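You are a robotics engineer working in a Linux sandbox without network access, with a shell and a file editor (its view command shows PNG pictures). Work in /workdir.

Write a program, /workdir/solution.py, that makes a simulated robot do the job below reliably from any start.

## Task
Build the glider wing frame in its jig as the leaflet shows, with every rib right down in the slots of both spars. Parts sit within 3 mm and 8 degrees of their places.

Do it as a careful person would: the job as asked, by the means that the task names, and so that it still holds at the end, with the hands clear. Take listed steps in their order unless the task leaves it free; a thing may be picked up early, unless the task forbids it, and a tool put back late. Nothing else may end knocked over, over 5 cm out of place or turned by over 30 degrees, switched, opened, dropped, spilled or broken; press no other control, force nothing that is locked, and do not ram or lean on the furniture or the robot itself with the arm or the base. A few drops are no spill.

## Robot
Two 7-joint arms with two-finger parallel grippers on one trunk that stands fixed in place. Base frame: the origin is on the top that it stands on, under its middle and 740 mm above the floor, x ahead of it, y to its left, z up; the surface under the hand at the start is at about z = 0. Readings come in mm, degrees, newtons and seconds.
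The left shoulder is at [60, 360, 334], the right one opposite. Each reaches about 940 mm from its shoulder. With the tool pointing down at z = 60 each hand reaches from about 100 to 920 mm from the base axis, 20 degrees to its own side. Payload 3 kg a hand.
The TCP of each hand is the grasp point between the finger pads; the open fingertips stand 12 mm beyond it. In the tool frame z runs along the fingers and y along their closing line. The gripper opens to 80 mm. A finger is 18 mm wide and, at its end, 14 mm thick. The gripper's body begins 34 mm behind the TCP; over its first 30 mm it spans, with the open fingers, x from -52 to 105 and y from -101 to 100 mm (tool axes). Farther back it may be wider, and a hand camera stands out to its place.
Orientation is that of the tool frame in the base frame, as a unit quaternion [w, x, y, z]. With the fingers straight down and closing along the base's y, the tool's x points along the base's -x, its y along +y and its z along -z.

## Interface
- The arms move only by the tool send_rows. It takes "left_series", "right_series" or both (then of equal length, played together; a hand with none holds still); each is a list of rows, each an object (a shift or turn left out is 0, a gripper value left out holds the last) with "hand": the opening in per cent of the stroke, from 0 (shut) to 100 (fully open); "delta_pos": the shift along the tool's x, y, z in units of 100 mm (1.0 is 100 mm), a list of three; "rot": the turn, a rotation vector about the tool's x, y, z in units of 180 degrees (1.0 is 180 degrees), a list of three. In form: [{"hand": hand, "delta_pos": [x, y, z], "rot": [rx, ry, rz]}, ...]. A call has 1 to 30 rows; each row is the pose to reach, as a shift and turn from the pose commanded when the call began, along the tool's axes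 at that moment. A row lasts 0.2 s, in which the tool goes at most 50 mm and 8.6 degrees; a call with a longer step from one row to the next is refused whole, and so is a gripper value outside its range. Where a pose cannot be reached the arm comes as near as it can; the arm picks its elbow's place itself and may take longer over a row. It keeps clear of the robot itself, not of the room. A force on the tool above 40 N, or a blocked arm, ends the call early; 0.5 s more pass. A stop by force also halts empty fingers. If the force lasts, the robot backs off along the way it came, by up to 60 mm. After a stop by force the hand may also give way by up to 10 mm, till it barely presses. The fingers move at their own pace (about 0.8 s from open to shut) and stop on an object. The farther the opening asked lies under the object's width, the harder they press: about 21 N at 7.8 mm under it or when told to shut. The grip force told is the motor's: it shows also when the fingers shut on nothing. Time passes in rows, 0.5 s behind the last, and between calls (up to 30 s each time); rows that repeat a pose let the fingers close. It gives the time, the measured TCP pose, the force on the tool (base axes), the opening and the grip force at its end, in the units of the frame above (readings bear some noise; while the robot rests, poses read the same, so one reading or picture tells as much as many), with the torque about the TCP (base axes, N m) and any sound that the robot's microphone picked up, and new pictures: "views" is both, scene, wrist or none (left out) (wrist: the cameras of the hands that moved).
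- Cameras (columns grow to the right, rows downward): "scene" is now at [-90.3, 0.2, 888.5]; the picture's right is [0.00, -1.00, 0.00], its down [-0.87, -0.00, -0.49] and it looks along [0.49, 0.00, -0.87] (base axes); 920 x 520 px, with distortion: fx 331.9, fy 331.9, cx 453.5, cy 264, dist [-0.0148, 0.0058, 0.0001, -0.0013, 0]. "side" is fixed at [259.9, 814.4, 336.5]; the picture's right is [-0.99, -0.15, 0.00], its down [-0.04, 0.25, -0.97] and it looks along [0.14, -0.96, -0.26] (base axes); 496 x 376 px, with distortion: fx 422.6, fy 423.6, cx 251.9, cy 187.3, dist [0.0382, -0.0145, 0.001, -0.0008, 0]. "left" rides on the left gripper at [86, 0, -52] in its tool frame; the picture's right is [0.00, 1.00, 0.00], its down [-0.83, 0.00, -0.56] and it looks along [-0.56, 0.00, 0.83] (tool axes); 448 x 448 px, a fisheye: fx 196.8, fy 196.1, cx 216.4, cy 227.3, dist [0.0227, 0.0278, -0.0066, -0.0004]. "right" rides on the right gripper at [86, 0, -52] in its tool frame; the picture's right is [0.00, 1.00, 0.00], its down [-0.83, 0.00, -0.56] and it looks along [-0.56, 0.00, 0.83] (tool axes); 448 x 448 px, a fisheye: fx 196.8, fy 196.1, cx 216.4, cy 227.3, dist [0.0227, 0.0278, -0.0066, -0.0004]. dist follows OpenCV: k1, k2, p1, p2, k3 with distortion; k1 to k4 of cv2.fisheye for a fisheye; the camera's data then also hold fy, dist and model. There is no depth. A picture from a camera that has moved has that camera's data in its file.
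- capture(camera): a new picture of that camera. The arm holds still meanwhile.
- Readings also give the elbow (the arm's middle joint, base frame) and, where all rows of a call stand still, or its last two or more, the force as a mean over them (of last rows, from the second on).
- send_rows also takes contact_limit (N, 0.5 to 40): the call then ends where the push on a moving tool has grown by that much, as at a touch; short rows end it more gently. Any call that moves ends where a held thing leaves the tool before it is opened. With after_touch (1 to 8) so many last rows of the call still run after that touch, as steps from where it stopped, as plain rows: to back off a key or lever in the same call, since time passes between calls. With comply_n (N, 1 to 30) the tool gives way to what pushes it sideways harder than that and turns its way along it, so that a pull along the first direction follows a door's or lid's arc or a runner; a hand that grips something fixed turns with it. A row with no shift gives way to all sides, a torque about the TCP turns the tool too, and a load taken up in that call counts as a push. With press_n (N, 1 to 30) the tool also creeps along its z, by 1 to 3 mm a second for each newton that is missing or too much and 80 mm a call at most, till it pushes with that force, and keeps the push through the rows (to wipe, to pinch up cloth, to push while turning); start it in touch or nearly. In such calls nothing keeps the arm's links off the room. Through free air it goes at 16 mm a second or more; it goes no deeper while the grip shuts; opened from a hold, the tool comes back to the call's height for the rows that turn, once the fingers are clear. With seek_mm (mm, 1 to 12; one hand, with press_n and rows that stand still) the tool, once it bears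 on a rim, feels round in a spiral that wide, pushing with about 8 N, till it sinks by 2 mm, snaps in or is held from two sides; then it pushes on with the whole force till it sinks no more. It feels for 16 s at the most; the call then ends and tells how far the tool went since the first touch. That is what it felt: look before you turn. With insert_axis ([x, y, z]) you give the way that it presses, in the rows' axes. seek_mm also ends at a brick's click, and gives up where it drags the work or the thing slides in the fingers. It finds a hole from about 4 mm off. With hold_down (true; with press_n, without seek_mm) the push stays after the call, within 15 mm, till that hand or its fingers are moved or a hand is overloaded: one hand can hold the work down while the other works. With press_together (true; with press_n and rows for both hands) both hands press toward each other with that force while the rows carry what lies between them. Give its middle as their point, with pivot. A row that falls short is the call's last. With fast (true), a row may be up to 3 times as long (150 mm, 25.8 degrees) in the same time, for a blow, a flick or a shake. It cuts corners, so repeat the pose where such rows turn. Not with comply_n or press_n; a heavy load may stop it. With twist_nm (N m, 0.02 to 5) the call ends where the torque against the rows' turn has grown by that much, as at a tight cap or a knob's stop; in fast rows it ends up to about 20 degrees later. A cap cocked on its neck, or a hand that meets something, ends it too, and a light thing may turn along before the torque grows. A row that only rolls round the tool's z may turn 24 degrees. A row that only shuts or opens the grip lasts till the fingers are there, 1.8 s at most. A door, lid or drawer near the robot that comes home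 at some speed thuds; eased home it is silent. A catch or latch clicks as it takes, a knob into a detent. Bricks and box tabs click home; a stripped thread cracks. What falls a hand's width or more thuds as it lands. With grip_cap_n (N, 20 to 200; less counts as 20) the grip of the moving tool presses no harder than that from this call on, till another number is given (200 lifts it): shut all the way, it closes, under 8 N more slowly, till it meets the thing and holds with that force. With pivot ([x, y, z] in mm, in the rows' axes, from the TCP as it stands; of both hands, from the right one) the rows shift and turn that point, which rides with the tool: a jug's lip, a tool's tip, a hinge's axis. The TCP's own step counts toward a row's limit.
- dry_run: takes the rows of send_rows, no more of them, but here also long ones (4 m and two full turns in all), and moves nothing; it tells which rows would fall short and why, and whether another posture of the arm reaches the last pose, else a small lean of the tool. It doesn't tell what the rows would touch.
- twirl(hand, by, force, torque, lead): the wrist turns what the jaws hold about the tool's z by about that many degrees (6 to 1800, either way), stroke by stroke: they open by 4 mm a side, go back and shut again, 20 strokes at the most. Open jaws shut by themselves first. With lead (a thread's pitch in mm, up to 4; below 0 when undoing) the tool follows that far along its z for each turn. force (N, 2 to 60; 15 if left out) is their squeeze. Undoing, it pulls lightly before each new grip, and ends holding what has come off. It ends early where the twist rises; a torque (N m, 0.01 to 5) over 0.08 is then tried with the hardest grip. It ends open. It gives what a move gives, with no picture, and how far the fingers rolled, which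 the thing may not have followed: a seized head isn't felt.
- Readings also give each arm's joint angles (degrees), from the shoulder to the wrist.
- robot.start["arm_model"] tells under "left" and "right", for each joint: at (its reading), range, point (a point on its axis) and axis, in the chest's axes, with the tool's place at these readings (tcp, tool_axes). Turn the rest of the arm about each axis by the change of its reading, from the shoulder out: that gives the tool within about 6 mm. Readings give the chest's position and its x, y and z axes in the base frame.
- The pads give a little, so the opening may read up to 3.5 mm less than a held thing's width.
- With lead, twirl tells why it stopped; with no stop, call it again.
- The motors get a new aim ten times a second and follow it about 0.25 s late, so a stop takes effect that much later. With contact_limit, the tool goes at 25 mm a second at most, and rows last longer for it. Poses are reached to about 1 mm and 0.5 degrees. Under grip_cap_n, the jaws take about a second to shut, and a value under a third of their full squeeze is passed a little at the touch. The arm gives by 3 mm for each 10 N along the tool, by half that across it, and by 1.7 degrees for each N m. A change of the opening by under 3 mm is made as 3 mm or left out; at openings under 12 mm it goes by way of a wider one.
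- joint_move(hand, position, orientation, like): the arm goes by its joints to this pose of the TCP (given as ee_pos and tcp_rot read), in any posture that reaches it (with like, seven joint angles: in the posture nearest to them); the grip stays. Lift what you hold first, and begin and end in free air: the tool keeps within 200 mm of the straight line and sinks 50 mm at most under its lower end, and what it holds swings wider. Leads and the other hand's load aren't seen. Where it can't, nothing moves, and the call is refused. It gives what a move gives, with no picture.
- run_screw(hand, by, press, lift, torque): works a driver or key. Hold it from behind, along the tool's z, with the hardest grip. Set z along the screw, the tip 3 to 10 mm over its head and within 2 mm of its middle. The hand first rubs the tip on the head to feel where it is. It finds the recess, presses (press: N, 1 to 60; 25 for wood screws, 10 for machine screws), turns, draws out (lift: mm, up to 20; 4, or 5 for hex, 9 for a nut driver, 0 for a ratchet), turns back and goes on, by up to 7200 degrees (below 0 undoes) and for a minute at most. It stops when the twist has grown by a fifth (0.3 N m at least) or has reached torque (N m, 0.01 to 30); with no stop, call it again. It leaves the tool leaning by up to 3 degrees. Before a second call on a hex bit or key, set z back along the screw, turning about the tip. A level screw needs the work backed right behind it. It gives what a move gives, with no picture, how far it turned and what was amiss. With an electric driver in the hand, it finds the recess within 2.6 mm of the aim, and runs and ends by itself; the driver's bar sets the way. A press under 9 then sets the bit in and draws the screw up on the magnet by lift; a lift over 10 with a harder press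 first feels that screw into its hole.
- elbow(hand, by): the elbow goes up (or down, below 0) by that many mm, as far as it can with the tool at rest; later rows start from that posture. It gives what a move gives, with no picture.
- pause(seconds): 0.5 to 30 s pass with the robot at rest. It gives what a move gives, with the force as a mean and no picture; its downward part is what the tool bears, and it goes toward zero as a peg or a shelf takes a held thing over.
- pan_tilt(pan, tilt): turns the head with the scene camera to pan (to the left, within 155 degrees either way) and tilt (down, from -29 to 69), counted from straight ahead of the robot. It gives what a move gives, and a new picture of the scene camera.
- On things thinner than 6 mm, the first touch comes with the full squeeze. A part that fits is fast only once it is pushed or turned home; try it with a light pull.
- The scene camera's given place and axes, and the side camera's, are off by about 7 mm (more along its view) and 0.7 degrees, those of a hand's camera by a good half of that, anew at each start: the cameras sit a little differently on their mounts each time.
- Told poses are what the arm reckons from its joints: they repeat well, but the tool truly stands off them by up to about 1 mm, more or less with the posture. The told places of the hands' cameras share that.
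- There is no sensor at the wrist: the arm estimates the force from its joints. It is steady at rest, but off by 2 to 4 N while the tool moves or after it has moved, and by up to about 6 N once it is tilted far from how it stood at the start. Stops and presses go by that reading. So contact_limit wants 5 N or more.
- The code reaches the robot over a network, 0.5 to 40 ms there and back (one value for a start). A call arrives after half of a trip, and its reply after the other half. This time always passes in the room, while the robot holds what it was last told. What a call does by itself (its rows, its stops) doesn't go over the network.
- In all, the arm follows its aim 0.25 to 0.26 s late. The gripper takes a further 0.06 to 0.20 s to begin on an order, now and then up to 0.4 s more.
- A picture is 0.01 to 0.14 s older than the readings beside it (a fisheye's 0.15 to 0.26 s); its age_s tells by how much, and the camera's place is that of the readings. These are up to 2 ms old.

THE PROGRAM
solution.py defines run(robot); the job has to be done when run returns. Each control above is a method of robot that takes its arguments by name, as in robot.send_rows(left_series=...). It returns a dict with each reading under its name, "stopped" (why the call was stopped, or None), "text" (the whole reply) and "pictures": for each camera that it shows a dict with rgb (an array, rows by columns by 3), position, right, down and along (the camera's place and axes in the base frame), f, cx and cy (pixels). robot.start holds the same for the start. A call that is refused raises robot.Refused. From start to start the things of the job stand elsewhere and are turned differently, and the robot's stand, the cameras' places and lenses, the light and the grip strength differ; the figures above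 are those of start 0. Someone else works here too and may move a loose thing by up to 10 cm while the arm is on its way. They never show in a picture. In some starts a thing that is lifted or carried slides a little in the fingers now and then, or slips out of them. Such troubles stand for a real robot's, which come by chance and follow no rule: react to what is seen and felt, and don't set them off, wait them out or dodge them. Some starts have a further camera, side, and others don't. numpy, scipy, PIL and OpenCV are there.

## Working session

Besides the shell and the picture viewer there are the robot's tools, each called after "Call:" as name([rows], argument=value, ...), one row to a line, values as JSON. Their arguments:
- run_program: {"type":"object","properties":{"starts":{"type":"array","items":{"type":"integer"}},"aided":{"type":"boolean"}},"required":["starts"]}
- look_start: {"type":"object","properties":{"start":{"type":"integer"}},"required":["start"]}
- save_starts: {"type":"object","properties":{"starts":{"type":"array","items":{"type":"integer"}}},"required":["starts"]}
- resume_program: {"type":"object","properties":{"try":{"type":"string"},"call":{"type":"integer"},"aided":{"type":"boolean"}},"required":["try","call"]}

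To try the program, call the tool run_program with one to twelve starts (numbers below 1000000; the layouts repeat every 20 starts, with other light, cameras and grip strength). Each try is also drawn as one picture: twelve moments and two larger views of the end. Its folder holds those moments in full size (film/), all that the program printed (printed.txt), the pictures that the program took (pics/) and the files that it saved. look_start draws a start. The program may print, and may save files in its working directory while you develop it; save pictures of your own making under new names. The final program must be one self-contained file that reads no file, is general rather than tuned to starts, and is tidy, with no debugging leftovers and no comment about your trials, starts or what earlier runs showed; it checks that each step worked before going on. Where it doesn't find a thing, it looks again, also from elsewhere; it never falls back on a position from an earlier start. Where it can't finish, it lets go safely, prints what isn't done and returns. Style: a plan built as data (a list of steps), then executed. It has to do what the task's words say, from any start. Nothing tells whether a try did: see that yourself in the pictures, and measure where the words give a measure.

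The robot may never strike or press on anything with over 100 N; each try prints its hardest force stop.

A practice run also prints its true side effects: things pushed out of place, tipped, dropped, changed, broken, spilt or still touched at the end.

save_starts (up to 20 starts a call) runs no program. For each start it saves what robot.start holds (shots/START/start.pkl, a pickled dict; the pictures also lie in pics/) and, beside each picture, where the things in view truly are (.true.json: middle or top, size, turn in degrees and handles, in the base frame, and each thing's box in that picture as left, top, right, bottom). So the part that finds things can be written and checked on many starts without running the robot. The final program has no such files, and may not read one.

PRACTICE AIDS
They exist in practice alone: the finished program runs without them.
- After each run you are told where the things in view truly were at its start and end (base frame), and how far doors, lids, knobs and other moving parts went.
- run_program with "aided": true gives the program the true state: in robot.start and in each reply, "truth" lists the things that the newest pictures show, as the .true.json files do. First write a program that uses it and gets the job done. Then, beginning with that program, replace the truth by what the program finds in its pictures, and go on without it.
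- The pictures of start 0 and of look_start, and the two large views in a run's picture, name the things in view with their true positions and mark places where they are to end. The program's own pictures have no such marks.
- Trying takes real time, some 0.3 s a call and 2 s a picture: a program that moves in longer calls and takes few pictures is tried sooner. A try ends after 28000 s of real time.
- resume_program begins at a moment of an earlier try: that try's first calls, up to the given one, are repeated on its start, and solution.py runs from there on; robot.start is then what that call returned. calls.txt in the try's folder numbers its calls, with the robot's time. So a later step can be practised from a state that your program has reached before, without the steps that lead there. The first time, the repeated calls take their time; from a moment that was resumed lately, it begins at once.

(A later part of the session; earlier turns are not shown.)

```bash
cd /workdir && cat src/e_bench.py | sed -n 1,400p
```

```text
# ---------------------------------------------------------------- finding, taking and fitting parts

HEAD_TURNS = [(0, 0), (18, -4), (-18, -4), (0, -12)]
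LOOSE_SEARCH = [(0, 0), (0, 1.5), (0, -1.5), (-1.5, 0), (1.5, 0), (0, 3), (0, -3)]
RIB_STARTED = 6.8   # no higher than this over its seat, a rib is in the main spar's slot
RIB_ASTRIDE = 11.2  # no higher than this, it has the spar right in its notch
RIB_CAUGHT = 18.0   # no higher than this, its notch has begun to take the spar
MEETING = np.array([380, 0, 145])   # where the hands pass a part from one to the other
SPARE_PLACES = [Pose((x, side * y, z), turn(Z, yaw))
                for x, y, z in ((95, 223, -BOARD_HEIGHT), (345, 300, -BOARD_HEIGHT), (345, 260, -BOARD_HEIGHT), (345, 340, -BOARD_HEIGHT),
                                (290, 300, -BOARD_HEIGHT), (110, 2, 0), (-40, 2, 0))
                for side in (1, -1) for yaw in (0, 180, 90, -90, 45, -45)]
DRAGS = np.array([way * np.array(shift) for shift in ((0, 25, 0), (60, 0, 0), (100, 0, 0), (0, 60, 0), (140, 0, 0)) for way in (1, -1)])


@dataclass
class Grasp:
    """How to take a part."""
    tool: Pose
    held: Pose              # the part's pose in the tool
    opening: float          # the fingers' gap when open
    width: float            # their gap when shut on the part
    play: float = 1.5       # by how much it may be wider than that
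    shortfall: float = 3    # how far short of its pose the tool may stop

    @property
    def up(self):
        return unit(Z - self.tool.R[2, 1] * self.tool.R[:, 1])

    @property
    def ready(self):
        return self.tool.shifted(45 * self.up)


class Bench:
    """What is known of the bench, and the skills for working at it."""

    def __init__(self, robot):
        self.robot = robot
        self.arms = self.left, self.right = Arm(robot, 'left'), Arm(robot, 'right')
        self.head_error = Pose()
        self.jig = self.leaflet = None
        self.loose = {kind: [] for kind in KINDS}
        self.seated = []
        self.astray = False     # whether the part in work, the first loose one of its kind, may lie anyhow
        self.tried = []         # poses of the tool in which it did not get that part
        self.origin = Pose()    # where that part was last lifted
        self.last_arm = self.left

    # -- what stands where

    def fitted(self):
        """The parts already in their seats, as bodies."""
        return [(kind.shape, self.jig * seat) for kind, seat in self.seated]

    def fixed(self):
        return [(JIG_SHAPE, self.jig), (LEAFLET_SHAPE, self.leaflet)] + self.fitted()

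    def lookalikes(self):
        """What has the colours of loose parts but is none."""
        return [(JIG_RIM, self.jig), (LEAFLET_SHAPE, self.leaflet)] + self.fitted()

    def is_seated(self, seat):
        return any(seat is other for _, other in self.seated)

    def missing(self, kind):
        return kind.count - sum(other is kind for other, _ in self.seated)

    def mislay(self, kind, pose):
        """Notes that the part in work has come to lie somewhere about this pose."""
        self.loose[kind].insert(0, kind.upright(pose))
        self.astray = True

    def bodies(self, without=None):
        """All that can hide a part or be knocked, but for the loose part with the pose without."""
        loose = [(kind.shape, pose) for kind, poses in self.loose.items() for pose in poses[:self.missing(kind)] if pose is not without]
        return self.fixed() + [(RAILS, self.jig)] + loose

    def room(self, arm, tool, points, bodies):
        """How far these points of the tool stay from everything, up to 20 mm; less where the pose strains the arm."""
        wrist, points = clearance(arm.wrist(tool), [(LEAFLET_SHAPE, self.leaflet)]) - WRIST_RADIUS, tool(points)
        hands = np.linalg.norm((tool.p - self.parking(self.other(arm)).p)[:2]) - HANDS_APART
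        return min(clearance(points, bodies + [(KEEP_OUT, self.jig)]), points[:, 2].min(), wrist, hands, 20 - 10 * arm.strain(tool))

    # -- moving about

    def arms_for(self, kind, pose):
        """Both arms, first the one that is better placed for the part."""
        return self.arms[::-1] if self.jig.inv()(pose(kind.middle))[1] < -150 else self.arms

    def other(self, arm):
        return self.left if arm is self.right else self.right

    def alone(self, arm):
        """The arm, once the other one is out of its way."""
        self.park(self.other(arm))
        return arm

    def travel(self, arm, goal, opening=None):
        """Takes the hand to the goal by the first of several ways that keeps clear, else by the clearest."""
        def ways():
            yield [goal]
            for height in (120, 300) if arm.kind else (120,):
                first, last = (pose.shifted(max(0, height - pose.p[2]) * Z) for pose in (start, goal))
                yield [first, last, goal]
                enter, leave = (pose.shifted((175 - self.jig.inv()(pose.p)[0]) * self.jig.R @ X) for pose in (first, last))
                halfway = Pose((enter.p + leave.p) / 2, attitude())
                halfway.R = attitude(arm.sign * ((arm.twist(start) + arm.twist(goal)) / 2 - arm.twist(halfway)))
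                yield [first, enter, halfway, leave, last, goal]

        start, bodies = arm.aim, self.bodies()
        points = np.r_[HAND_POINTS, finger_points(max(arm.gap, opening or 0))[::5]]
        if arm.kind:
            points = np.r_[points, arm.held(arm.kind.shape.points[::3])]
        enough = min(self.room(arm, pose, points, bodies) for pose in (start, goal)) - 1
        best = (-np.inf, None)
        for way in ways():
            room = min(self.room(arm, pose, points, bodies) for pose in path(start, way, 25, 15))
            best = max(best, (room, way), key=lambda option: option[0])
            if room >= enough:
                break
        arm.cruise(best[1], 32 if arm.kind else 48, opening)

    def parking(self, arm):
        return self.jig * Pose((265, 340 * arm.sign, 250), attitude())

    def park(self, *arms):
        for arm in arms:
            if arm.aim.off(self.parking(arm))[0] > 10:
                self.travel(arm, self.parking(arm))
            arm.unwind(20)

    def draw_back(self):
        """Takes both hands from where they began, first toward the robot and then to the sides."""
        for arm in self.arms:
            arm.move(arm.aim.shifted((min(0, 500 - arm.aim.p[0]), 0, 20)), self.parking(arm), opening=22)

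    # -- the head's camera

    def head_views(self, first=0):
        """Pictures from the head, each time turned another way."""
        middle = self.jig((150, 0, 0)) if self.jig else 400 * X
        for pan, tilt in HEAD_TURNS[first:] + HEAD_TURNS[:first]:
            reply = self.robot.pan_tilt(pan=float(np.degrees(np.arctan2(middle[1], middle[0] + 90)) + pan), tilt=62 + tilt)
            view = View(reply['pictures']['scene'])
            view.pose = view.pose * self.head_error
            yield view

    def spot_jig(self):
        """A view from the head that shows the jig, and the jig's pose in it."""
        for view in self.head_views():
            for _, rough in sweep([view], GREEN, JIG_PATTERN, [], (450, 0), 400, 3, np.arange(-90, 90, 1.5), (BOARD_HEIGHT,))[:2]:
                pose, share = fit_lines(JIG_LINES, rough, [view], [], (5, 5, 0, 0, 0, 2), np.zeros(6), (3, 2))
                if share > 0.45:
                    return view, pose
        raise Trouble('the jig is not to be seen')

    def find_jig(self):
        self.jig = self.spot_jig()[1]

    def find_leaflet(self):
        for view in self.head_views():
            for score, pose in sweep([view], INK, LEAFLET_PATTERN, [(JIG_SHAPE, self.jig)], (550, 0), 300, 2, range(-45, 46))[:1]:
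                if score > 0.45:
                    self.leaflet = pose
                    return
        raise Trouble('the leaflet is not to be seen')

    def calibrate_head(self):
        """Corrects the head's camera till it sees the jig where the hands' cameras do."""
        view, seen = self.spot_jig()
        told, view.pose = view.pose, self.jig * seen.inv() * view.pose
        fit_lines(JIG_LINES, self.jig, [view], [], np.zeros(6), (7, 7, 10, 0.5, 0.5, 0.5), (2, 2))
        self.head_error = self.head_error * told.inv() * view.pose

    def take_stock(self, attempt=0):
        """Lists for each kind the places where such a part is seen, the likeliest first.

        Later attempts look with the head turned another way, and with the hands' cameras.
        """
        views = [next(self.head_views(attempt % len(HEAD_TURNS)))]
        if attempt > 1:
            views += [self.left.look(), self.right.look()]
        masks, middle = self.lookalikes() if attempt else self.fixed(), self.jig((170, 0, 0))
        for kind in filter(self.missing, KINDS):
            yaws, lifts = np.arange(-90, 90 if kind.reversible else 270, 1.5), (0 if kind is SADDLE else 8,)
            peaks = [peak for view in views for peak in sweep([view], kind.paint, kind.pattern, masks, middle, 430, 3, yaws, lifts)]
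            self.loose[kind] = []
            for score, pose in sorted(peaks, key=lambda peak: -peak[0]):
                taken = [(kind.shape, other) for other in self.loose[kind]] + [(KEEP_OUT, self.jig)]
                on_bench = abs(self.jig.inv()(pose(kind.shape.points))[:, 0] - 180).max() < 380
                if score > 0.3 and on_bench and clearance(pose([kind.middle]), taken) > 10:
                    self.loose[kind].append(pose if abs(pose.yaw) <= 90 else kind.turned(pose, 180))

    # -- the hands' cameras

    def feel_board(self, side):
        """Touches a bare spot of the jig's board with a hand's fingertips: this fixes the height of that arm's readings."""
        arm = getattr(self, side)
        for x in (90, 30, 125):
            height = self.touch_down(arm, self.jig * Pose((x, 0, 12), attitude()), 0)
            arm.move(arm.aim.shifted(45 * Z), pace=15)
            if abs(height) < 2.5:
                return arm.correct(-height * Z)
        raise Trouble(f"the {side} hand does not feel the jig's board")

    def calibrate(self, side):
        """Shows the jig's lines to a hand's camera from several sides: this fixes both the camera and the jig."""
        arm = getattr(self, side)
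        for height in (90, 125):
            views, tools = [], []
            for yaw, pitch in ((-55, 25), (0, 14), (90, 28), (90, -15)):
                R = attitude(-arm.sign * yaw, pitch)
                self.travel(arm, self.jig * Pose((45, 0, height) + turn(Z, -arm.sign * yaw) @ (pitch + 20, 0, 0), R))
                views.append(arm.look())
                tools.append(arm.pose)
            yaws = self.jig.yaw + np.arange(-4, 4.1, 0.5)
            for _, rough in sweep(views, GREEN, JIG_PATTERN, [], self.jig.p, 50, 1.5, yaws, (BOARD_HEIGHT,))[:1]:
                pose, _ = fit_lines(JIG_LINES, rough, views, [], (10, 10, 2, 0, 0, 2), (4, 4, 4, 0.5, 0.5, 0.5), (12, 6, 3, 2))
                shares = [fit_lines(JIG_LINES, pose, [view], [], np.zeros(6), (9, 9, 9, 2, 2, 2), (4, 2, 2))[1] for view in views]
                if min(shares) > 0.7:
                    pose, arm.mount = hand_eye(tools, [pose.inv() * view.pose for view in views], rough, arm.mount)
                    if arm is self.left:
                        self.jig = pose
                    arm.correct(self.jig.p - pose.p)
                    self.park(arm)
                    return
        raise Trouble(f"the {side} hand's camera does not make out the jig's lines")

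    def viewpoint(self, arm, kind, pose, views=()):
        """A pose of the tool from which its camera sees the whole part, from above and from one side: another side than in the views."""
        points, bodies, cover = np.r_[HAND_POINTS, finger_points(arm.gap)[::5]], self.bodies(), hand_cover(arm.gap)
        part, options = pose(kind.shape.points[::7]), []
        for yaw, pitch, bearing, height in itertools.product(range(0, 360, 45), (0, 14), range(0, 360, 45), (140, 175)):
            R = attitude(pose.yaw + yaw, pitch)
            tool = Pose(pose(kind.middle + 75 * turn(Z, bearing) @ Y) + height * Z - R @ arm.mount.p, R)
            camera = tool * arm.mount
            seen = (unit(part - camera.p) @ camera.R[:, 2] > 0.55) & ~hidden(part, camera.p, [(cover, tool)])
            cost = 30 * (1 - seen.mean()) + 0.03 * (height - 140) + 4 * min(bearing % 180, -bearing % 180) / 45
            cost += sum(8 * (1 - ramp(abs((camera.p - view.pose.p) @ pose.R @ Y), 0, 100)) for view in views)
            cost += 0.01 * abs(arm.twist(tool)) + 0.005 * np.linalg.norm(tool.p - self.jig((100, 0, 0)))
            options.append((self.room(arm, tool, points, bodies) - cost, tool))
        merit, tool = max(options, key=lambda option: option[0])
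        if merit < 0:
            raise Trouble(f'there is no room to look at the {kind.name}')
        return tool

    def match(self, kind, pose, views, others):
        """Fits an upright part that stands within a few mm of the pose. Returns its pose and how well it fits."""
        yaw = 600 / kind.length
        for spans, blur in (((8, 5, 7, 0, 0, yaw), 1.5), ((3, 1.5, 2.5, 0, 0, yaw / 3), 1), ((12, 0, 0, 0, 0, 0), 1)):
            pose = align(kind.painted, kind.paint, pose, views, others + [(kind.shape, pose)], spans, blur)
        return refine(kind.shape, pose, views, others, (2, 2, 2, 0.5, 0.2, 2))

    def look_at(self, kind, pose, views=()):
        """A view of the upright part in this pose, from another side than the views."""
        arm = self.alone(self.arms_for(kind, pose)[0])
        self.travel(arm, self.viewpoint(arm, kind, pose, views), kind.openings[0])
        return arm.look()

    def recognise(self, kind, near, others):
        """The pose of a part that stands upright within a hand's width or so of the pose near, or None."""
        for _ in range(3):
            view, yaws = self.look_at(kind, near), np.arange(0, 180 if kind.reversible else 360, 1.0)
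            peaks = [peak for lift in (0, 8) for _, peak in
                     sweep([view], kind.paint, kind.pattern, self.lookalikes(), near(kind.middle), 170, 2, yaws, (lift,))[:2]]
            turns = (0, 90) if kind is SADDLE else (0,) if kind.reversible else (0, 180)
            fits = [self.match(kind, kind.turned(start, yaw), [view], others) for start in [near] + peaks for yaw in turns]
            pose, share = max((fit for fit in fits if fit[0].p[2] < BOARD_HEIGHT + 4), key=lambda fit: fit[1], default=(near, 0))
            if share < 0.5:
                return None
            if kind.apart(pose, near) < 40:
                return pose
            near = pose

    def locate(self, kind, near, others):
        """The pose of a part that lies anyhow within two hands' widths of the pose near, or None."""
        alike = [body for body in others if body[0] is kind.shape]
        masks = [(JIG_RIM, self.jig), (LEAFLET_SHAPE, self.leaflet)] + alike
        best, views = (near, 0), []
        for again in range(4):
            aim = kind.upright(best[0])
            for _ in range(2):
                views.append(self.look_at(kind, aim, views))
            fits = [(pose, score) for pose, score in make_out(kind, views, [best[0], self.origin], masks, others)
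                    if all(kind.apart(pose, other) > 6 for _, other in alike)]
            pose, score = fits[0] if fits else (near, 0)
            if again and score > 0.45 and kind.apart(pose, best[0]) < 40:
                return kind.squared(pose)
            best = max(best, (pose, score), key=lambda fit: fit[1])
            views = views if kind.apart(best[0], aim) < 50 and len(views) < 4 else []

    def confirm(self, kind, view, pose, others):
        """Corrects the part's place across and its turn in a view along it. Returns its pose and how well it fits."""
        pose = align(kind.painted, kind.paint, pose, [view], others + [(kind.shape, pose)], (0, 2, 0, 0, 0, 150 / kind.length))
        return refine(kind.shape, pose, [view], others, (0.2, 2, 0.1, 0.5, 0.1, 2))

    def jig_in(self, view, parts, others):
        """The jig's pose as the view shows it by these seated parts. That takes the arm's own error out of a measurement."""
        if len(parts) < 2:
            return self.jig
        return refine(joined([(kind.shape, seat) for kind, seat in parts]), self.jig, [view], others, (1, 1, 0.3, 0, 0, 0.2))[0]

    # -- taking a part

    def untried(self, tool):
        return not any(np.linalg.norm(tool.p - other.p) < 20 and abs(tool.R[:, 1] @ other.R[:, 1]) > 0.9 for other in self.tried)

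    def plan_grasp(self, arm, kind, pose, others, seat, least=0.25):
        """The grasp of an upright part with enough room, both here and at the seat, that leans least; None if there is none."""
        if (np.abs(pose.R[2] - Z) > (0.2, 0.09, 1)).any():
            return None
        options = []
        for way, (rank, (pitch, roll, yaw)) in itertools.product(kind.twins(pose), enumerate(kind.leans)):
            held, slope = Pose(kind.grip, attitude(0, pitch)).inv(), np.degrees(np.arcsin(-way.R[2, 0]))
            rise = kind.width / 2 * abs(np.sin(np.radians(roll)))
            tipped = Pose(way.p + rise * Z, turn(Z, way.yaw + yaw) @ turn(Y, slope) @ turn(X, roll))
            tool = tipped * held.inv()
            hand = min(self.room(arm, at, HAND_POINTS, others) for at in (tool, tool.shifted(45 * tipped.R @ Z)))
            if seat:
                hand = min(hand, self.room(arm, self.seat_for(arm, kind, seat, held) * held.inv(), HAND_POINTS, self.fixed()))
            for opening, aside in itertools.product(kind.openings, (0, 1, -1)):
                grasp = Grasp(tool * Pose(aside * Y), held, opening, kind.width)
                tips = grasp.tool(finger_points(opening))
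                fingers = min(clearance(tips, others + [(kind.shape, pose)]), tips[:, 2].min())
                options.append((min(hand / 10, fingers / 2.5, 1) - 0.005 * rank - 0.05 * abs(aside) - 1e-4 * abs(arm.twist(tool)), grasp))
        merit, grasp = max(options, key=lambda option: option[0])
        return grasp if merit > least and self.untried(grasp.tool) else None

    def seat_for(self, arm, kind, seat, held):
        """The part's pose in its seat, the way round that suits the arm."""
        return min(kind.twins(self.jig * seat), key=lambda pose: abs(arm.twist(pose * held.inv())))

    def pick(self, kind, seat):
        """Takes a loose part of the kind, ready to go into the seat, and returns the arm that holds it.

        Of two ribs it takes the one across the jig from the seat. A place where the hand finds nothing is struck off.
        """
        self.park(*self.arms)
        places = self.loose[kind]
        for _ in range(8):
            if not places:
                break
            if not self.astray:
                first = min(places[:self.missing(kind)], key=lambda place: self.jig.inv()(place.p)[1] * seat.p[1])
                places.sort(key=lambda place: place is not first)
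            others = self.bodies(without=places[0])
            places[0] = pose = not self.astray and self.recognise(kind, places[0], others) or self.locate(kind, places[0], others)
            was_astray, self.astray = self.astray, bool(pose)
            if not pose:
                del places[0]
                if was_astray:
                    break
                continue
            arm, grasp = next(((arm, grasp) for arm in self.arms_for(kind, pose)
                               if (grasp := self.plan_grasp(arm, kind, pose, others, seat))), (None, None))
            if not grasp:
                self.bring_up(kind, pose, others, seat)
                continue
            self.travel(self.alone(arm), grasp.ready, grasp.opening)
            pose, share = self.confirm(kind, arm.look(), pose, others)
            if share > 0.35 or was_astray:
                self.take(arm, kind, share > 0.35 and self.plan_grasp(arm, kind, pose, others, seat) or grasp)
                return arm
        raise Trouble(f'no {kind.name} is to be found')

    def clasp(self, arm, kind, grasp):
        """Lowers the open fingers round the part and closes them. Where a tip catches at a narrow gap, it tries a little to either side."""
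        self.travel(arm, grasp.ready, grasp.opening)
        for aside in (0, 1, -1, 2, -2):
            tool = grasp.tool * Pose(aside * Y)
            near = tool.shifted(15 * grasp.up)
            arm.send(between(arm.aim, near, 10, 8) + between(near, tool, 5, 8), contact_limit=12)
            short = arm.pose.off(tool)[0]
            if not grasp.shortfall < short < 10:
                break
        if short > grasp.shortfall:
            raise Trouble(f'the fingers meet something at the {kind.name}')
        arm.grip(0)
        if not -3 < arm.gap - grasp.width < grasp.play:
            arm.grip(grasp.opening)
            raise Trouble(f'the fingers have missed the {kind.name}')
        slip = grasp.held.to(arm.pose.inv() * grasp.tool * grasp.held)
        arm.kind, arm.held = kind, grasp.held.nudged(slip * (1, 0, 1, 0, 1, 0))

    def take(self, arm, kind, grasp):
        """Grips the first loose part of the kind and lifts it."""
        self.tried.append(grasp.tool)
        self.clasp(arm, kind, grasp)
        self.origin, self.astray, self.tried = self.loose[kind].pop(0), False, []
        arm.move(arm.aim.shifted(15 * grasp.up), pace=5)
        arm.move(grasp.ready, pace=15)

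    # -- standing a part up again

    def makeshift_grasps(self, kind, pose):
        """Ways to take a part as it lies, each with what it costs. From each of them the hands can work round to the part's top."""
        for side, pitch, station in itertools.product(kind.sides, (0, 15, -15, -25, -30, 45), kind.stations):
            axes = pose.R @ side
            if axes[2, 2] < 0.5:
```

```bash
cd /workdir && cat src/e_bench.py | sed -n 400,730p
```

```text
            if axes[2, 2] < 0.5:
                continue
            tips, width = kind.hold(side @ attitude(0, pitch), station)
            if kind.needs_turning(tips.inv()) and not kind.next_hold(tips.inv()):
                continue
            roll = np.degrees(np.arctan2(axes[2, 1], axes[2, 2]))
            skews = {(round(-share * roll / 5) * 5, 0) for share in (0, 0.5, 1)}
            skews |= {(0, yaw) for yaw in (15, -15, 28, -28) if not kind.slender}
            for (roll, yaw), depth in itertools.product(skews, (11, 6)):
                sink = width / 2 * abs(np.sin(np.radians(roll)))
                deeper = Pose((depth + sink - 12) * Z)
                tool = Pose(pose(tips.p), axes @ turn(X, roll) @ turn(Z, yaw) @ attitude(0, pitch)) * deeper
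                from_top, tilt = np.degrees(np.arccos(np.clip((-tips.R[2, 2], -tool.R[2, 2]), -1, 1)))
                cost = 3 * min(from_top, 90) + 2 * tilt + abs(station) + 3 * abs(roll + yaw) - 15 * depth
                if sink < 6 and abs(roll) <= 35 and self.untried(tool):
                    yield cost / 1000, Grasp(tool, (tips * deeper).inv(), 0, width, 3 + abs(yaw) / 2, (depth + 1) / 2)

    def improvise(self, kind, pose, others):
        """The arm and the makeshift grasp that do best for room and cost; None if none has room."""
        best, close = (-np.inf, None), [body for body in others if clearance(pose(kind.shape.points[::5]), [body]) < 60]
        for cost, grasp in sorted(self.makeshift_grasps(kind, pose), key=lambda option: option[0]):
            if 1 - cost < best[0]:
                break
            rooms = {}
            for opening in np.minimum(grasp.width + np.array((10, 7, 16, 24)), 80):
                tips = grasp.tool.shifted(5 * grasp.up)(finger_points(opening))
                rooms[opening] = min(clearance(tips, close + [(kind.shape, pose)]), tips[:, 2].min(), 3)
            grasp.opening = max(rooms, key=rooms.get)
            for arm in self.arms if rooms[grasp.opening] > 1.5 else ():
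                hand = min(self.room(arm, at, HAND_POINTS, others) for at in (grasp.tool, grasp.ready))
                merit = min(hand / 12, rooms[grasp.opening] / 3) - cost - 5e-4 * abs(arm.twist(grasp.tool) + 40)
                if hand > 5 and merit > best[0]:
                    best = (merit, (arm, grasp))
        return best[1]

    def bring_up(self, kind, pose, others, seat):
        """Does something toward having the part stand upright with room around it."""
        choice = len(self.tried) % 4 < 3 and self.improvise(kind, pose, others)
        if not choice:
            return self.drag(kind, pose, others)
        arm, grasp = choice
        self.take(self.alone(arm), kind, grasp)
        while kind.needs_turning(arm.held):
            arm = self.hand_over(arm)
        self.put_aside(arm, seat)

    def hand_over(self, giver):
        """Passes the held part to the other hand, which takes it a quarter turn nearer its top. Returns that hand's arm."""
        kind, taker = giver.kind, self.other(giver)
        tips, width = kind.next_hold(giver.held)
        first, second = giver.held.inv(), tips * Pose(-Z)
        along, up = np.sign(first.R[0, 0]) * X, -unit(unit(first.R[:, 2] * (0, 1, 1)) + second.R[:, 2])
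        R = turn(Z, 90 * giver.sign) @ np.array([along, np.cross(up, along), up])
        self.travel(giver, Pose(MEETING - R @ (first.p + second.p) / 2, R) * first)
        self.clasp(taker, kind, Grasp(giver.pose * giver.held * second, second.inv(), width + 24, width, 3))
        giver.let_go(giver.gap + 20, -60 * giver.aim.R @ Z)
        return self.alone(taker)

    def touch_down(self, arm, tool, opening=None):
        """Brings the hand down gently till it bears on something, about in this pose. Returns how far above the pose that is."""
        self.travel(arm, tool.shifted(35 * Z), opening)
        arm.send(between(arm.aim, tool.shifted(14 * Z), 6, 8), contact_limit=12)
        return arm.press(tool, -5, 8)

    def put_aside(self, arm, seat=None):
        """Sets the held part down, as upright as the hand allows, in a free place from which it can be taken to the seat."""
        def resting(pitch):
            part = Pose(R=attitude(0, pitch)) * arm.held
            return part.shifted(-part(kind.middle) * (1, 1, 0) - part(kind.shape.points)[:, 2].min() * Z)

        def free(place):
            points = place(kind.shape.points[::3])
            around = [body for body in others if body[0] is not JIG_SHAPE] + [(KEEP_OUT, self.jig)]
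            return (clearance(points + Z, others) > 0 and clearance(points, around) > 12
                    and self.room(arm, place * arm.held.inv(), HAND_POINTS, others) > 5)

        def handy(place):
            upright = kind.upright(place, place(kind.shape.points)[:, 2].min())
            grasps = (self.plan_grasp(taker, kind, upright, others, seat, 0.7) for taker in self.arms)
            return kind.apart(place, self.origin) > 20 and any(grasps)

        kind, others = arm.kind, self.bodies()
        rests = [part for part in map(resting, range(-30, 46)) if (part * arm.held.inv())(HAND_POINTS)[:, 2].min() > 6]
        rest = min(rests, key=lambda part: part(kind.middle)[2] - 40 * part.R[2, 2], default=resting(0))
        places = list(filter(free, (self.jig * spare * rest for spare in SPARE_PLACES)))
        if not places:
            raise Trouble(f'there is no room to set the {kind.name} down')
        place = next(filter(handy, places), places[0])
        self.touch_down(arm, place * arm.held.inv())
        self.mislay(kind, place)
        arm.let_go(min(arm.gap + 16, 80), 45 * Z)

    def get_rid(self, arm):
        """Puts the held part aside or, failing that, straight down where the hand is."""
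        try:
            self.put_aside(arm)
        except Trouble:
            if not arm.kind:
                raise
            lowest = arm.aim(np.r_[arm.held(arm.kind.shape.points), finger_points(arm.gap)])[:, 2].min()
            arm.send(between(arm.aim, arm.aim.shifted(-lowest * Z), 3, 8), contact_limit=8)
            self.mislay(arm.kind, arm.pose * arm.held)
            arm.let_go(min(arm.gap + 16, 80), 45 * Z)

    def drag(self, kind, pose, others):
        """Slides a part that cannot be gripped, under the closed fingertips, to where it can."""
        frame, points = kind.upright(pose), pose(kind.shape.points)
        middle = points[np.abs(kind.shape.points[:, 0] - kind.middle[0]) < 20]
        top = middle[middle[:, 2] > middle[:, 2].max() - 2].mean(0)
        for shift in DRAGS @ frame.R.T:
            options = []
            for arm, yaw, pitch, aside in itertools.product(self.arms, range(0, 360, 90), (0, -10, -20, -28, 20), (0, 6, -6)):
                tool = Pose(top + aside * frame.R @ Y, attitude(frame.yaw + yaw, pitch)) * Pose((9 * np.sign(pitch), 0, -12))
                ends = (tool, tool.shifted(shift))
                fingers = min(clearance(at.shifted(2 * Z)(finger_points(0)), others) for at in ends)
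                if fingers > 1.5 and self.untried(ends[1]):
                    hand = min(self.room(arm, at, HAND_POINTS, others) for at in ends)
                    options.append((min(hand, 10) - 0.05 * abs(pitch) - 0.2 * abs(aside) - 0.005 * abs(arm.twist(tool)), arm, tool))
            merit, arm, tool = max(options, key=lambda option: option[0], default=(0, None, None))
            if merit > 2 and clearance(points + shift + 3 * Z, others) > 0 and self.improvise(kind, pose.shifted(shift), others):
                self.tried.append(tool.shifted(shift))
                pressed = tool.shifted((self.touch_down(self.alone(arm), tool, 0) - 1.5) * Z)
                arm.send(path(arm.aim, [pressed, pressed.shifted(shift)], 5, 8), contact_limit=20)
                self.loose[kind][0] = pose.shifted((arm.pose.p - tool.p) * (1, 1, 0))
                return arm.move(arm.aim.shifted(5 * Z), arm.aim.shifted(45 * Z), pace=15)
        self.tried = []
        raise Trouble(f'there is no room to take the {kind.name}')

    # -- fitting a part

    def level(self, arm, beside):
        """Rests the held rib on top of both spars, beside its slots. That undoes a swing in the fingers and tells its height there."""
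        rest = self.jig * beside * Pose((9, 0, 19.4), turn(Y, 5.5))
        home = rest * arm.held.inv()
        arm.held = home.shifted(self.touch_down(arm, home) * Z).inv() * rest
        arm.move(arm.aim.shifted(20 * Z), pace=10)

    def line_up(self, arm, seat, height, slack):
        """Holds the part this high over its seat and measures both in one picture. slack: how far it may have moved in the fingers.

        Returns the pose in which the tool has the part in its seat.
        """
        kind = arm.kind
        seat = self.jig.inv() * self.seat_for(arm, kind, seat, arm.held)
        over = (self.jig * seat * arm.held.inv()).shifted(height * Z)
        if arm.aim.off(over)[0] > 40:
            self.travel(arm, over.shifted(25 * Z))
        arm.move(over, pace=10, contact_limit=12)
        view, pose = arm.look(), arm.pose * arm.held
        for share, blur, doubt in ((1, 1.5, 0.1), (1 / 3, 1, 0.02)):
            pose = align(kind.shape.lengthwise(), kind.paint, pose, [view], [], np.multiply(slack, share), blur, doubt)
        pose, _ = refine(kind.shape, pose, [view], self.fitted(), np.maximum(np.multiply(slack, 0.12), (0, 0.4, 0.3, 0.5, 0.2, 0.3)))
        arm.held = arm.pose.inv() * pose
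        return self.jig_in(view, self.seated, [(kind.shape, pose)]) * seat * arm.held.inv()

    def try_at(self, arm, home, offset, height, goal, force):
        """Lowers the held part from the height toward goal, at an offset from its seat. Returns the height reached."""
        spot = home.shifted(self.jig.R @ (*offset, 0))
        arm.send(between(arm.aim, spot.shifted(height * Z), 3, 8) + [spot.shifted(height * Z)])
        return arm.press(spot, goal, force)

    def insert(self, arm, seat, clear):
        """Lowers a loosely fitting part from the height clear into its seat. Where it catches, it is lifted and measured anew."""
        for offset in LOOSE_SEARCH:
            home = self.line_up(arm, seat, clear + 8, (9, 0, 8, 0, 12 if arm.kind is SADDLE else 6, 0))
            if self.try_at(arm, home, offset, clear + 2, -5, 11) < clear / 3:
                return
            arm.send(between(arm.aim, arm.aim.shifted((home.p[2] + clear + 15 - arm.aim.p[2]) * Z), 5, 8))
        raise Trouble(f'the {arm.kind.name} does not go into its seat')

    def start_rib(self, arm, seat):
        """Pushes the held rib, nose down, onto the main spar. Its notch grips the spar, so from then on it is not drawn back.

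        Its place along itself is measured beside the station, where the printed line of the same colour is not behind it.
        """
        beside, nose_down = seat.shifted(12 * np.sign(seat.p[1]) * Y), Pose(R=turn(Y, -6))
        for along in (0, -1.5, 1.5):
            self.level(arm, beside)
            self.line_up(arm, beside * nose_down, 28, (12, 0, 0, 0, 0, 0))
            home = self.line_up(arm, seat * nose_down, 28, (1, 0, 0, 0, 0, 0))
            before, height = np.inf, self.try_at(arm, home, (along, 0), 22, RIB_STARTED - 1.3, 22)
            while RIB_ASTRIDE < height < min(RIB_CAUGHT, before - 0.2):
                before, height = height, self.try_at(arm, home, (along, 0), height, RIB_STARTED - 1.3, 30)
            if height < RIB_CAUGHT and self.find_slot(arm, Pose((arm.pose.p[0], *home.p[1:]), home.R), height) < RIB_ASTRIDE:
                return
            arm.send(between(arm.aim, home.shifted(40 * Z), 5, 8))
        raise Trouble(f'the {arm.kind.name} does not go onto the main spar')

    def find_slot(self, arm, home, height):
        """Works a rib that bears on the rim of its slot along the spar, each way in turn, till it sinks in. Returns its height."""
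        def slid():
            return (arm.pose.p - home.p) @ self.jig.R @ Y

        before = np.inf
        for way in (arm.sign, -arm.sign, arm.sign):
            pull = 1.3
            while height > RIB_STARTED and way * slid() < 3.5 and pull < (12 if height < RIB_ASTRIDE else 2):
                sinking = height < before - 0.7
                pull += 0 if sinking else 1.2
                before, height = height, self.try_at(arm, home, (0, slid() if sinking else way * pull), height, RIB_STARTED - 1.3, 22)
        return height

    def release(self, arm, seat, away):
        """Leaves the held part in its seat."""
        self.seated.append((arm.kind, seat))
        self.last_arm = arm
        arm.let_go(max(13, 1.6 * arm.kind.width), away * Z)

    def lay(self, kind, seat, clear):
        """Fits a spar, the tube or the saddle, which goes home while it is held."""
        if not self.is_seated(seat):
            arm = self.pick(kind, seat)
            self.insert(arm, seat, clear)
            self.release(arm, seat, 50)
        return self.check(self.last_arm, kind, seat)

    def slot_in(self, kind, seat):
        """Fits a rib, which is started while it is held and then pressed home."""
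        if not self.is_seated(seat):
            arm = self.pick(kind, seat)
            self.start_rib(arm, seat)
            self.release(arm, seat, 20)
        self.press_home(self.last_arm, kind, seat, 13)

    def press_home(self, arm, kind, seat, proud):
        """Presses a rib, which stands up to proud mm high, into both spars in turn with one fingertip."""
        outline = kind.shape.points[:, ::2]

        def press(x, above, goal, force):
            under = outline[np.abs(outline[:, 0] - x) < 9]
            tips = self.jig * seat * Pose((x, 5.5, (under[:, 1] + np.tan(np.radians(10)) * (under[:, 0] - x)).max()), attitude(0, 10))
            home = tips.nudged((0, 0, -12, 0, 0, 0))
            over = Pose((*home.p[:2], BOARD_HEIGHT + outline[:, 1].max() + 12 + proud + 8), home.R)
            if arm.aim.off(over)[0] > 100:
                self.travel(arm, over.shifted(20 * Z), 0)
            arm.move(over, pace=25, opening=0)
            arm.move(home.shifted((above + 2) * Z), pace=4)
            height = arm.press(home, goal, force)
            arm.move(over, pace=10)
            return height

        rear = press(REAR_AT, proud, 2.5, 20) if proud > 5 else proud
        main = min(proud, 6)
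        for force, aside in ((20, 0), (28, 1.5), (32, -1.5)):
            main = press(-5, main + 1, -3, force)
            rear = press(REAR_AT, rear + 1, -3, force)
            if main < RIB_STARTED and 4 < rear < 9:
                self.straighten(arm, seat, aside)
                rear = press(REAR_AT, rear + 1, -3, force)
            if max(main, rear) < 1.4:
                break
        arm.move(arm.aim.shifted(30 * Z))
        if not -2 < main < RIB_STARTED:
            self.check(arm, kind, seat)
        if not all(-2 < height < 2.2 for height in (main, rear)):
            raise Trouble(f'the {kind.name} stands {main:.1f} mm high at the main spar and {rear:.1f} mm at the rear one')

    def straighten(self, arm, seat, aside):
        """Takes a rib that rests on the rear spar beside its slot between the fingers, which brings it over the slot, and starts it there."""
        tool = self.jig * seat * Pose((REAR_AT, aside, 29), attitude())
        arm.move(tool.shifted(30 * Z), pace=15, opening=30)
        arm.move(tool, pace=8, contact_limit=12)
        arm.grip(0)
        arm.send(between(arm.aim, tool.shifted(-2.5 * Z), 1, 8))
        arm.let_go(13, 30 * Z)

    def press_ribs(self, ribs):
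        """Feels that each rib is still right down, and presses it again."""
        for kind, seat in ribs:
            if not self.is_seated(seat):
                self.slot_in(kind, seat)
        for kind, seat in sorted(ribs, key=lambda rib: rib[1].p[1]):
            self.press_home(self.alone(self.left), kind, seat, 4)

    def check(self, arm, kind, seat):
        """Looks whether a fitted part is in its seat, and returns how far along itself it is off."""
        self.travel(arm, self.viewpoint(arm, kind, self.jig * seat))
        view, rest = arm.look(), [part for part in self.seated if part[1] is not seat]
        jig = self.jig_in(view, rest, [(kind.shape, self.jig * seat)])
        pose, others = jig * seat, [(other.shape, jig * at) for other, at in rest]
        start = align(kind.painted, kind.paint, pose, [view], others + [(kind.shape, pose)], (25 if kind is TUBE else 5, 0, 0, 0, 0, 0))
        seen, share = refine(kind.shape, start, [view], others, (2, 0.7, 0.5, 1, 0.3, 0.3))
        off = np.abs(pose.to(seen))
        if share < 0.35 or (off > (30 if kind is TUBE else 3, 3, 3, 8, 3, 3)).any():
            self.seated.remove((kind, seat))
            self.mislay(kind, seen)
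            raise Trouble(f'the {kind.name} is not in its seat')
        return pose.to(seen)[0]

    def lay_tube(self, kind, seat, clear):
        """Lays the tube in the notches, and slides it along them till it stands out alike at both ends."""
        off, held = self.lay(kind, seat, clear), Pose(kind.grip, attitude()).inv()
        arm = self.last_arm
        tool = self.seat_for(arm, kind, seat, held) * held.inv()
        for _ in range(3):
            if abs(off) < 1.3:
                break
            self.travel(arm, tool.shifted(45 * Z), 13)
            arm.move(tool, pace=10, contact_limit=12)
            arm.grip(0)
            arm.move(tool.shifted(-off * (self.jig * seat).R @ X), pace=2)
            arm.let_go(13, 50 * Z)
            off = self.check(arm, kind, seat)
        if abs(off) > 2:
            raise Trouble(f'the {kind.name} lies {abs(off):.1f} mm off the middle')

    def hands_clear(self):
        """Lifts the hands off the work, sets down what one of them still holds, and parks them."""
        if not self.leaflet:
            return
        for arm in sorted(self.arms, key=lambda arm: bool(arm.kind)):
            if arm.aim.p[2] < 90 or arm.aim.off(self.other(arm).aim)[0] < 150:
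                arm.move(arm.aim.shifted(2 * Z), arm.aim.shifted(-35 * arm.aim.R @ Z), pace=6)
            if arm.kind:
                self.get_rid(arm)
            self.park(arm)

    def recover(self, attempt):
        """Makes ready for another attempt: hands clear and, unless a part is known to be astray, a fresh look at where the parts are."""
        for arm in self.arms:
            if arm.dropped:
                self.mislay(*arm.dropped)
                arm.dropped = None
        self.hands_clear()
        if self.leaflet and not self.astray:
            self.take_stock(attempt)
```

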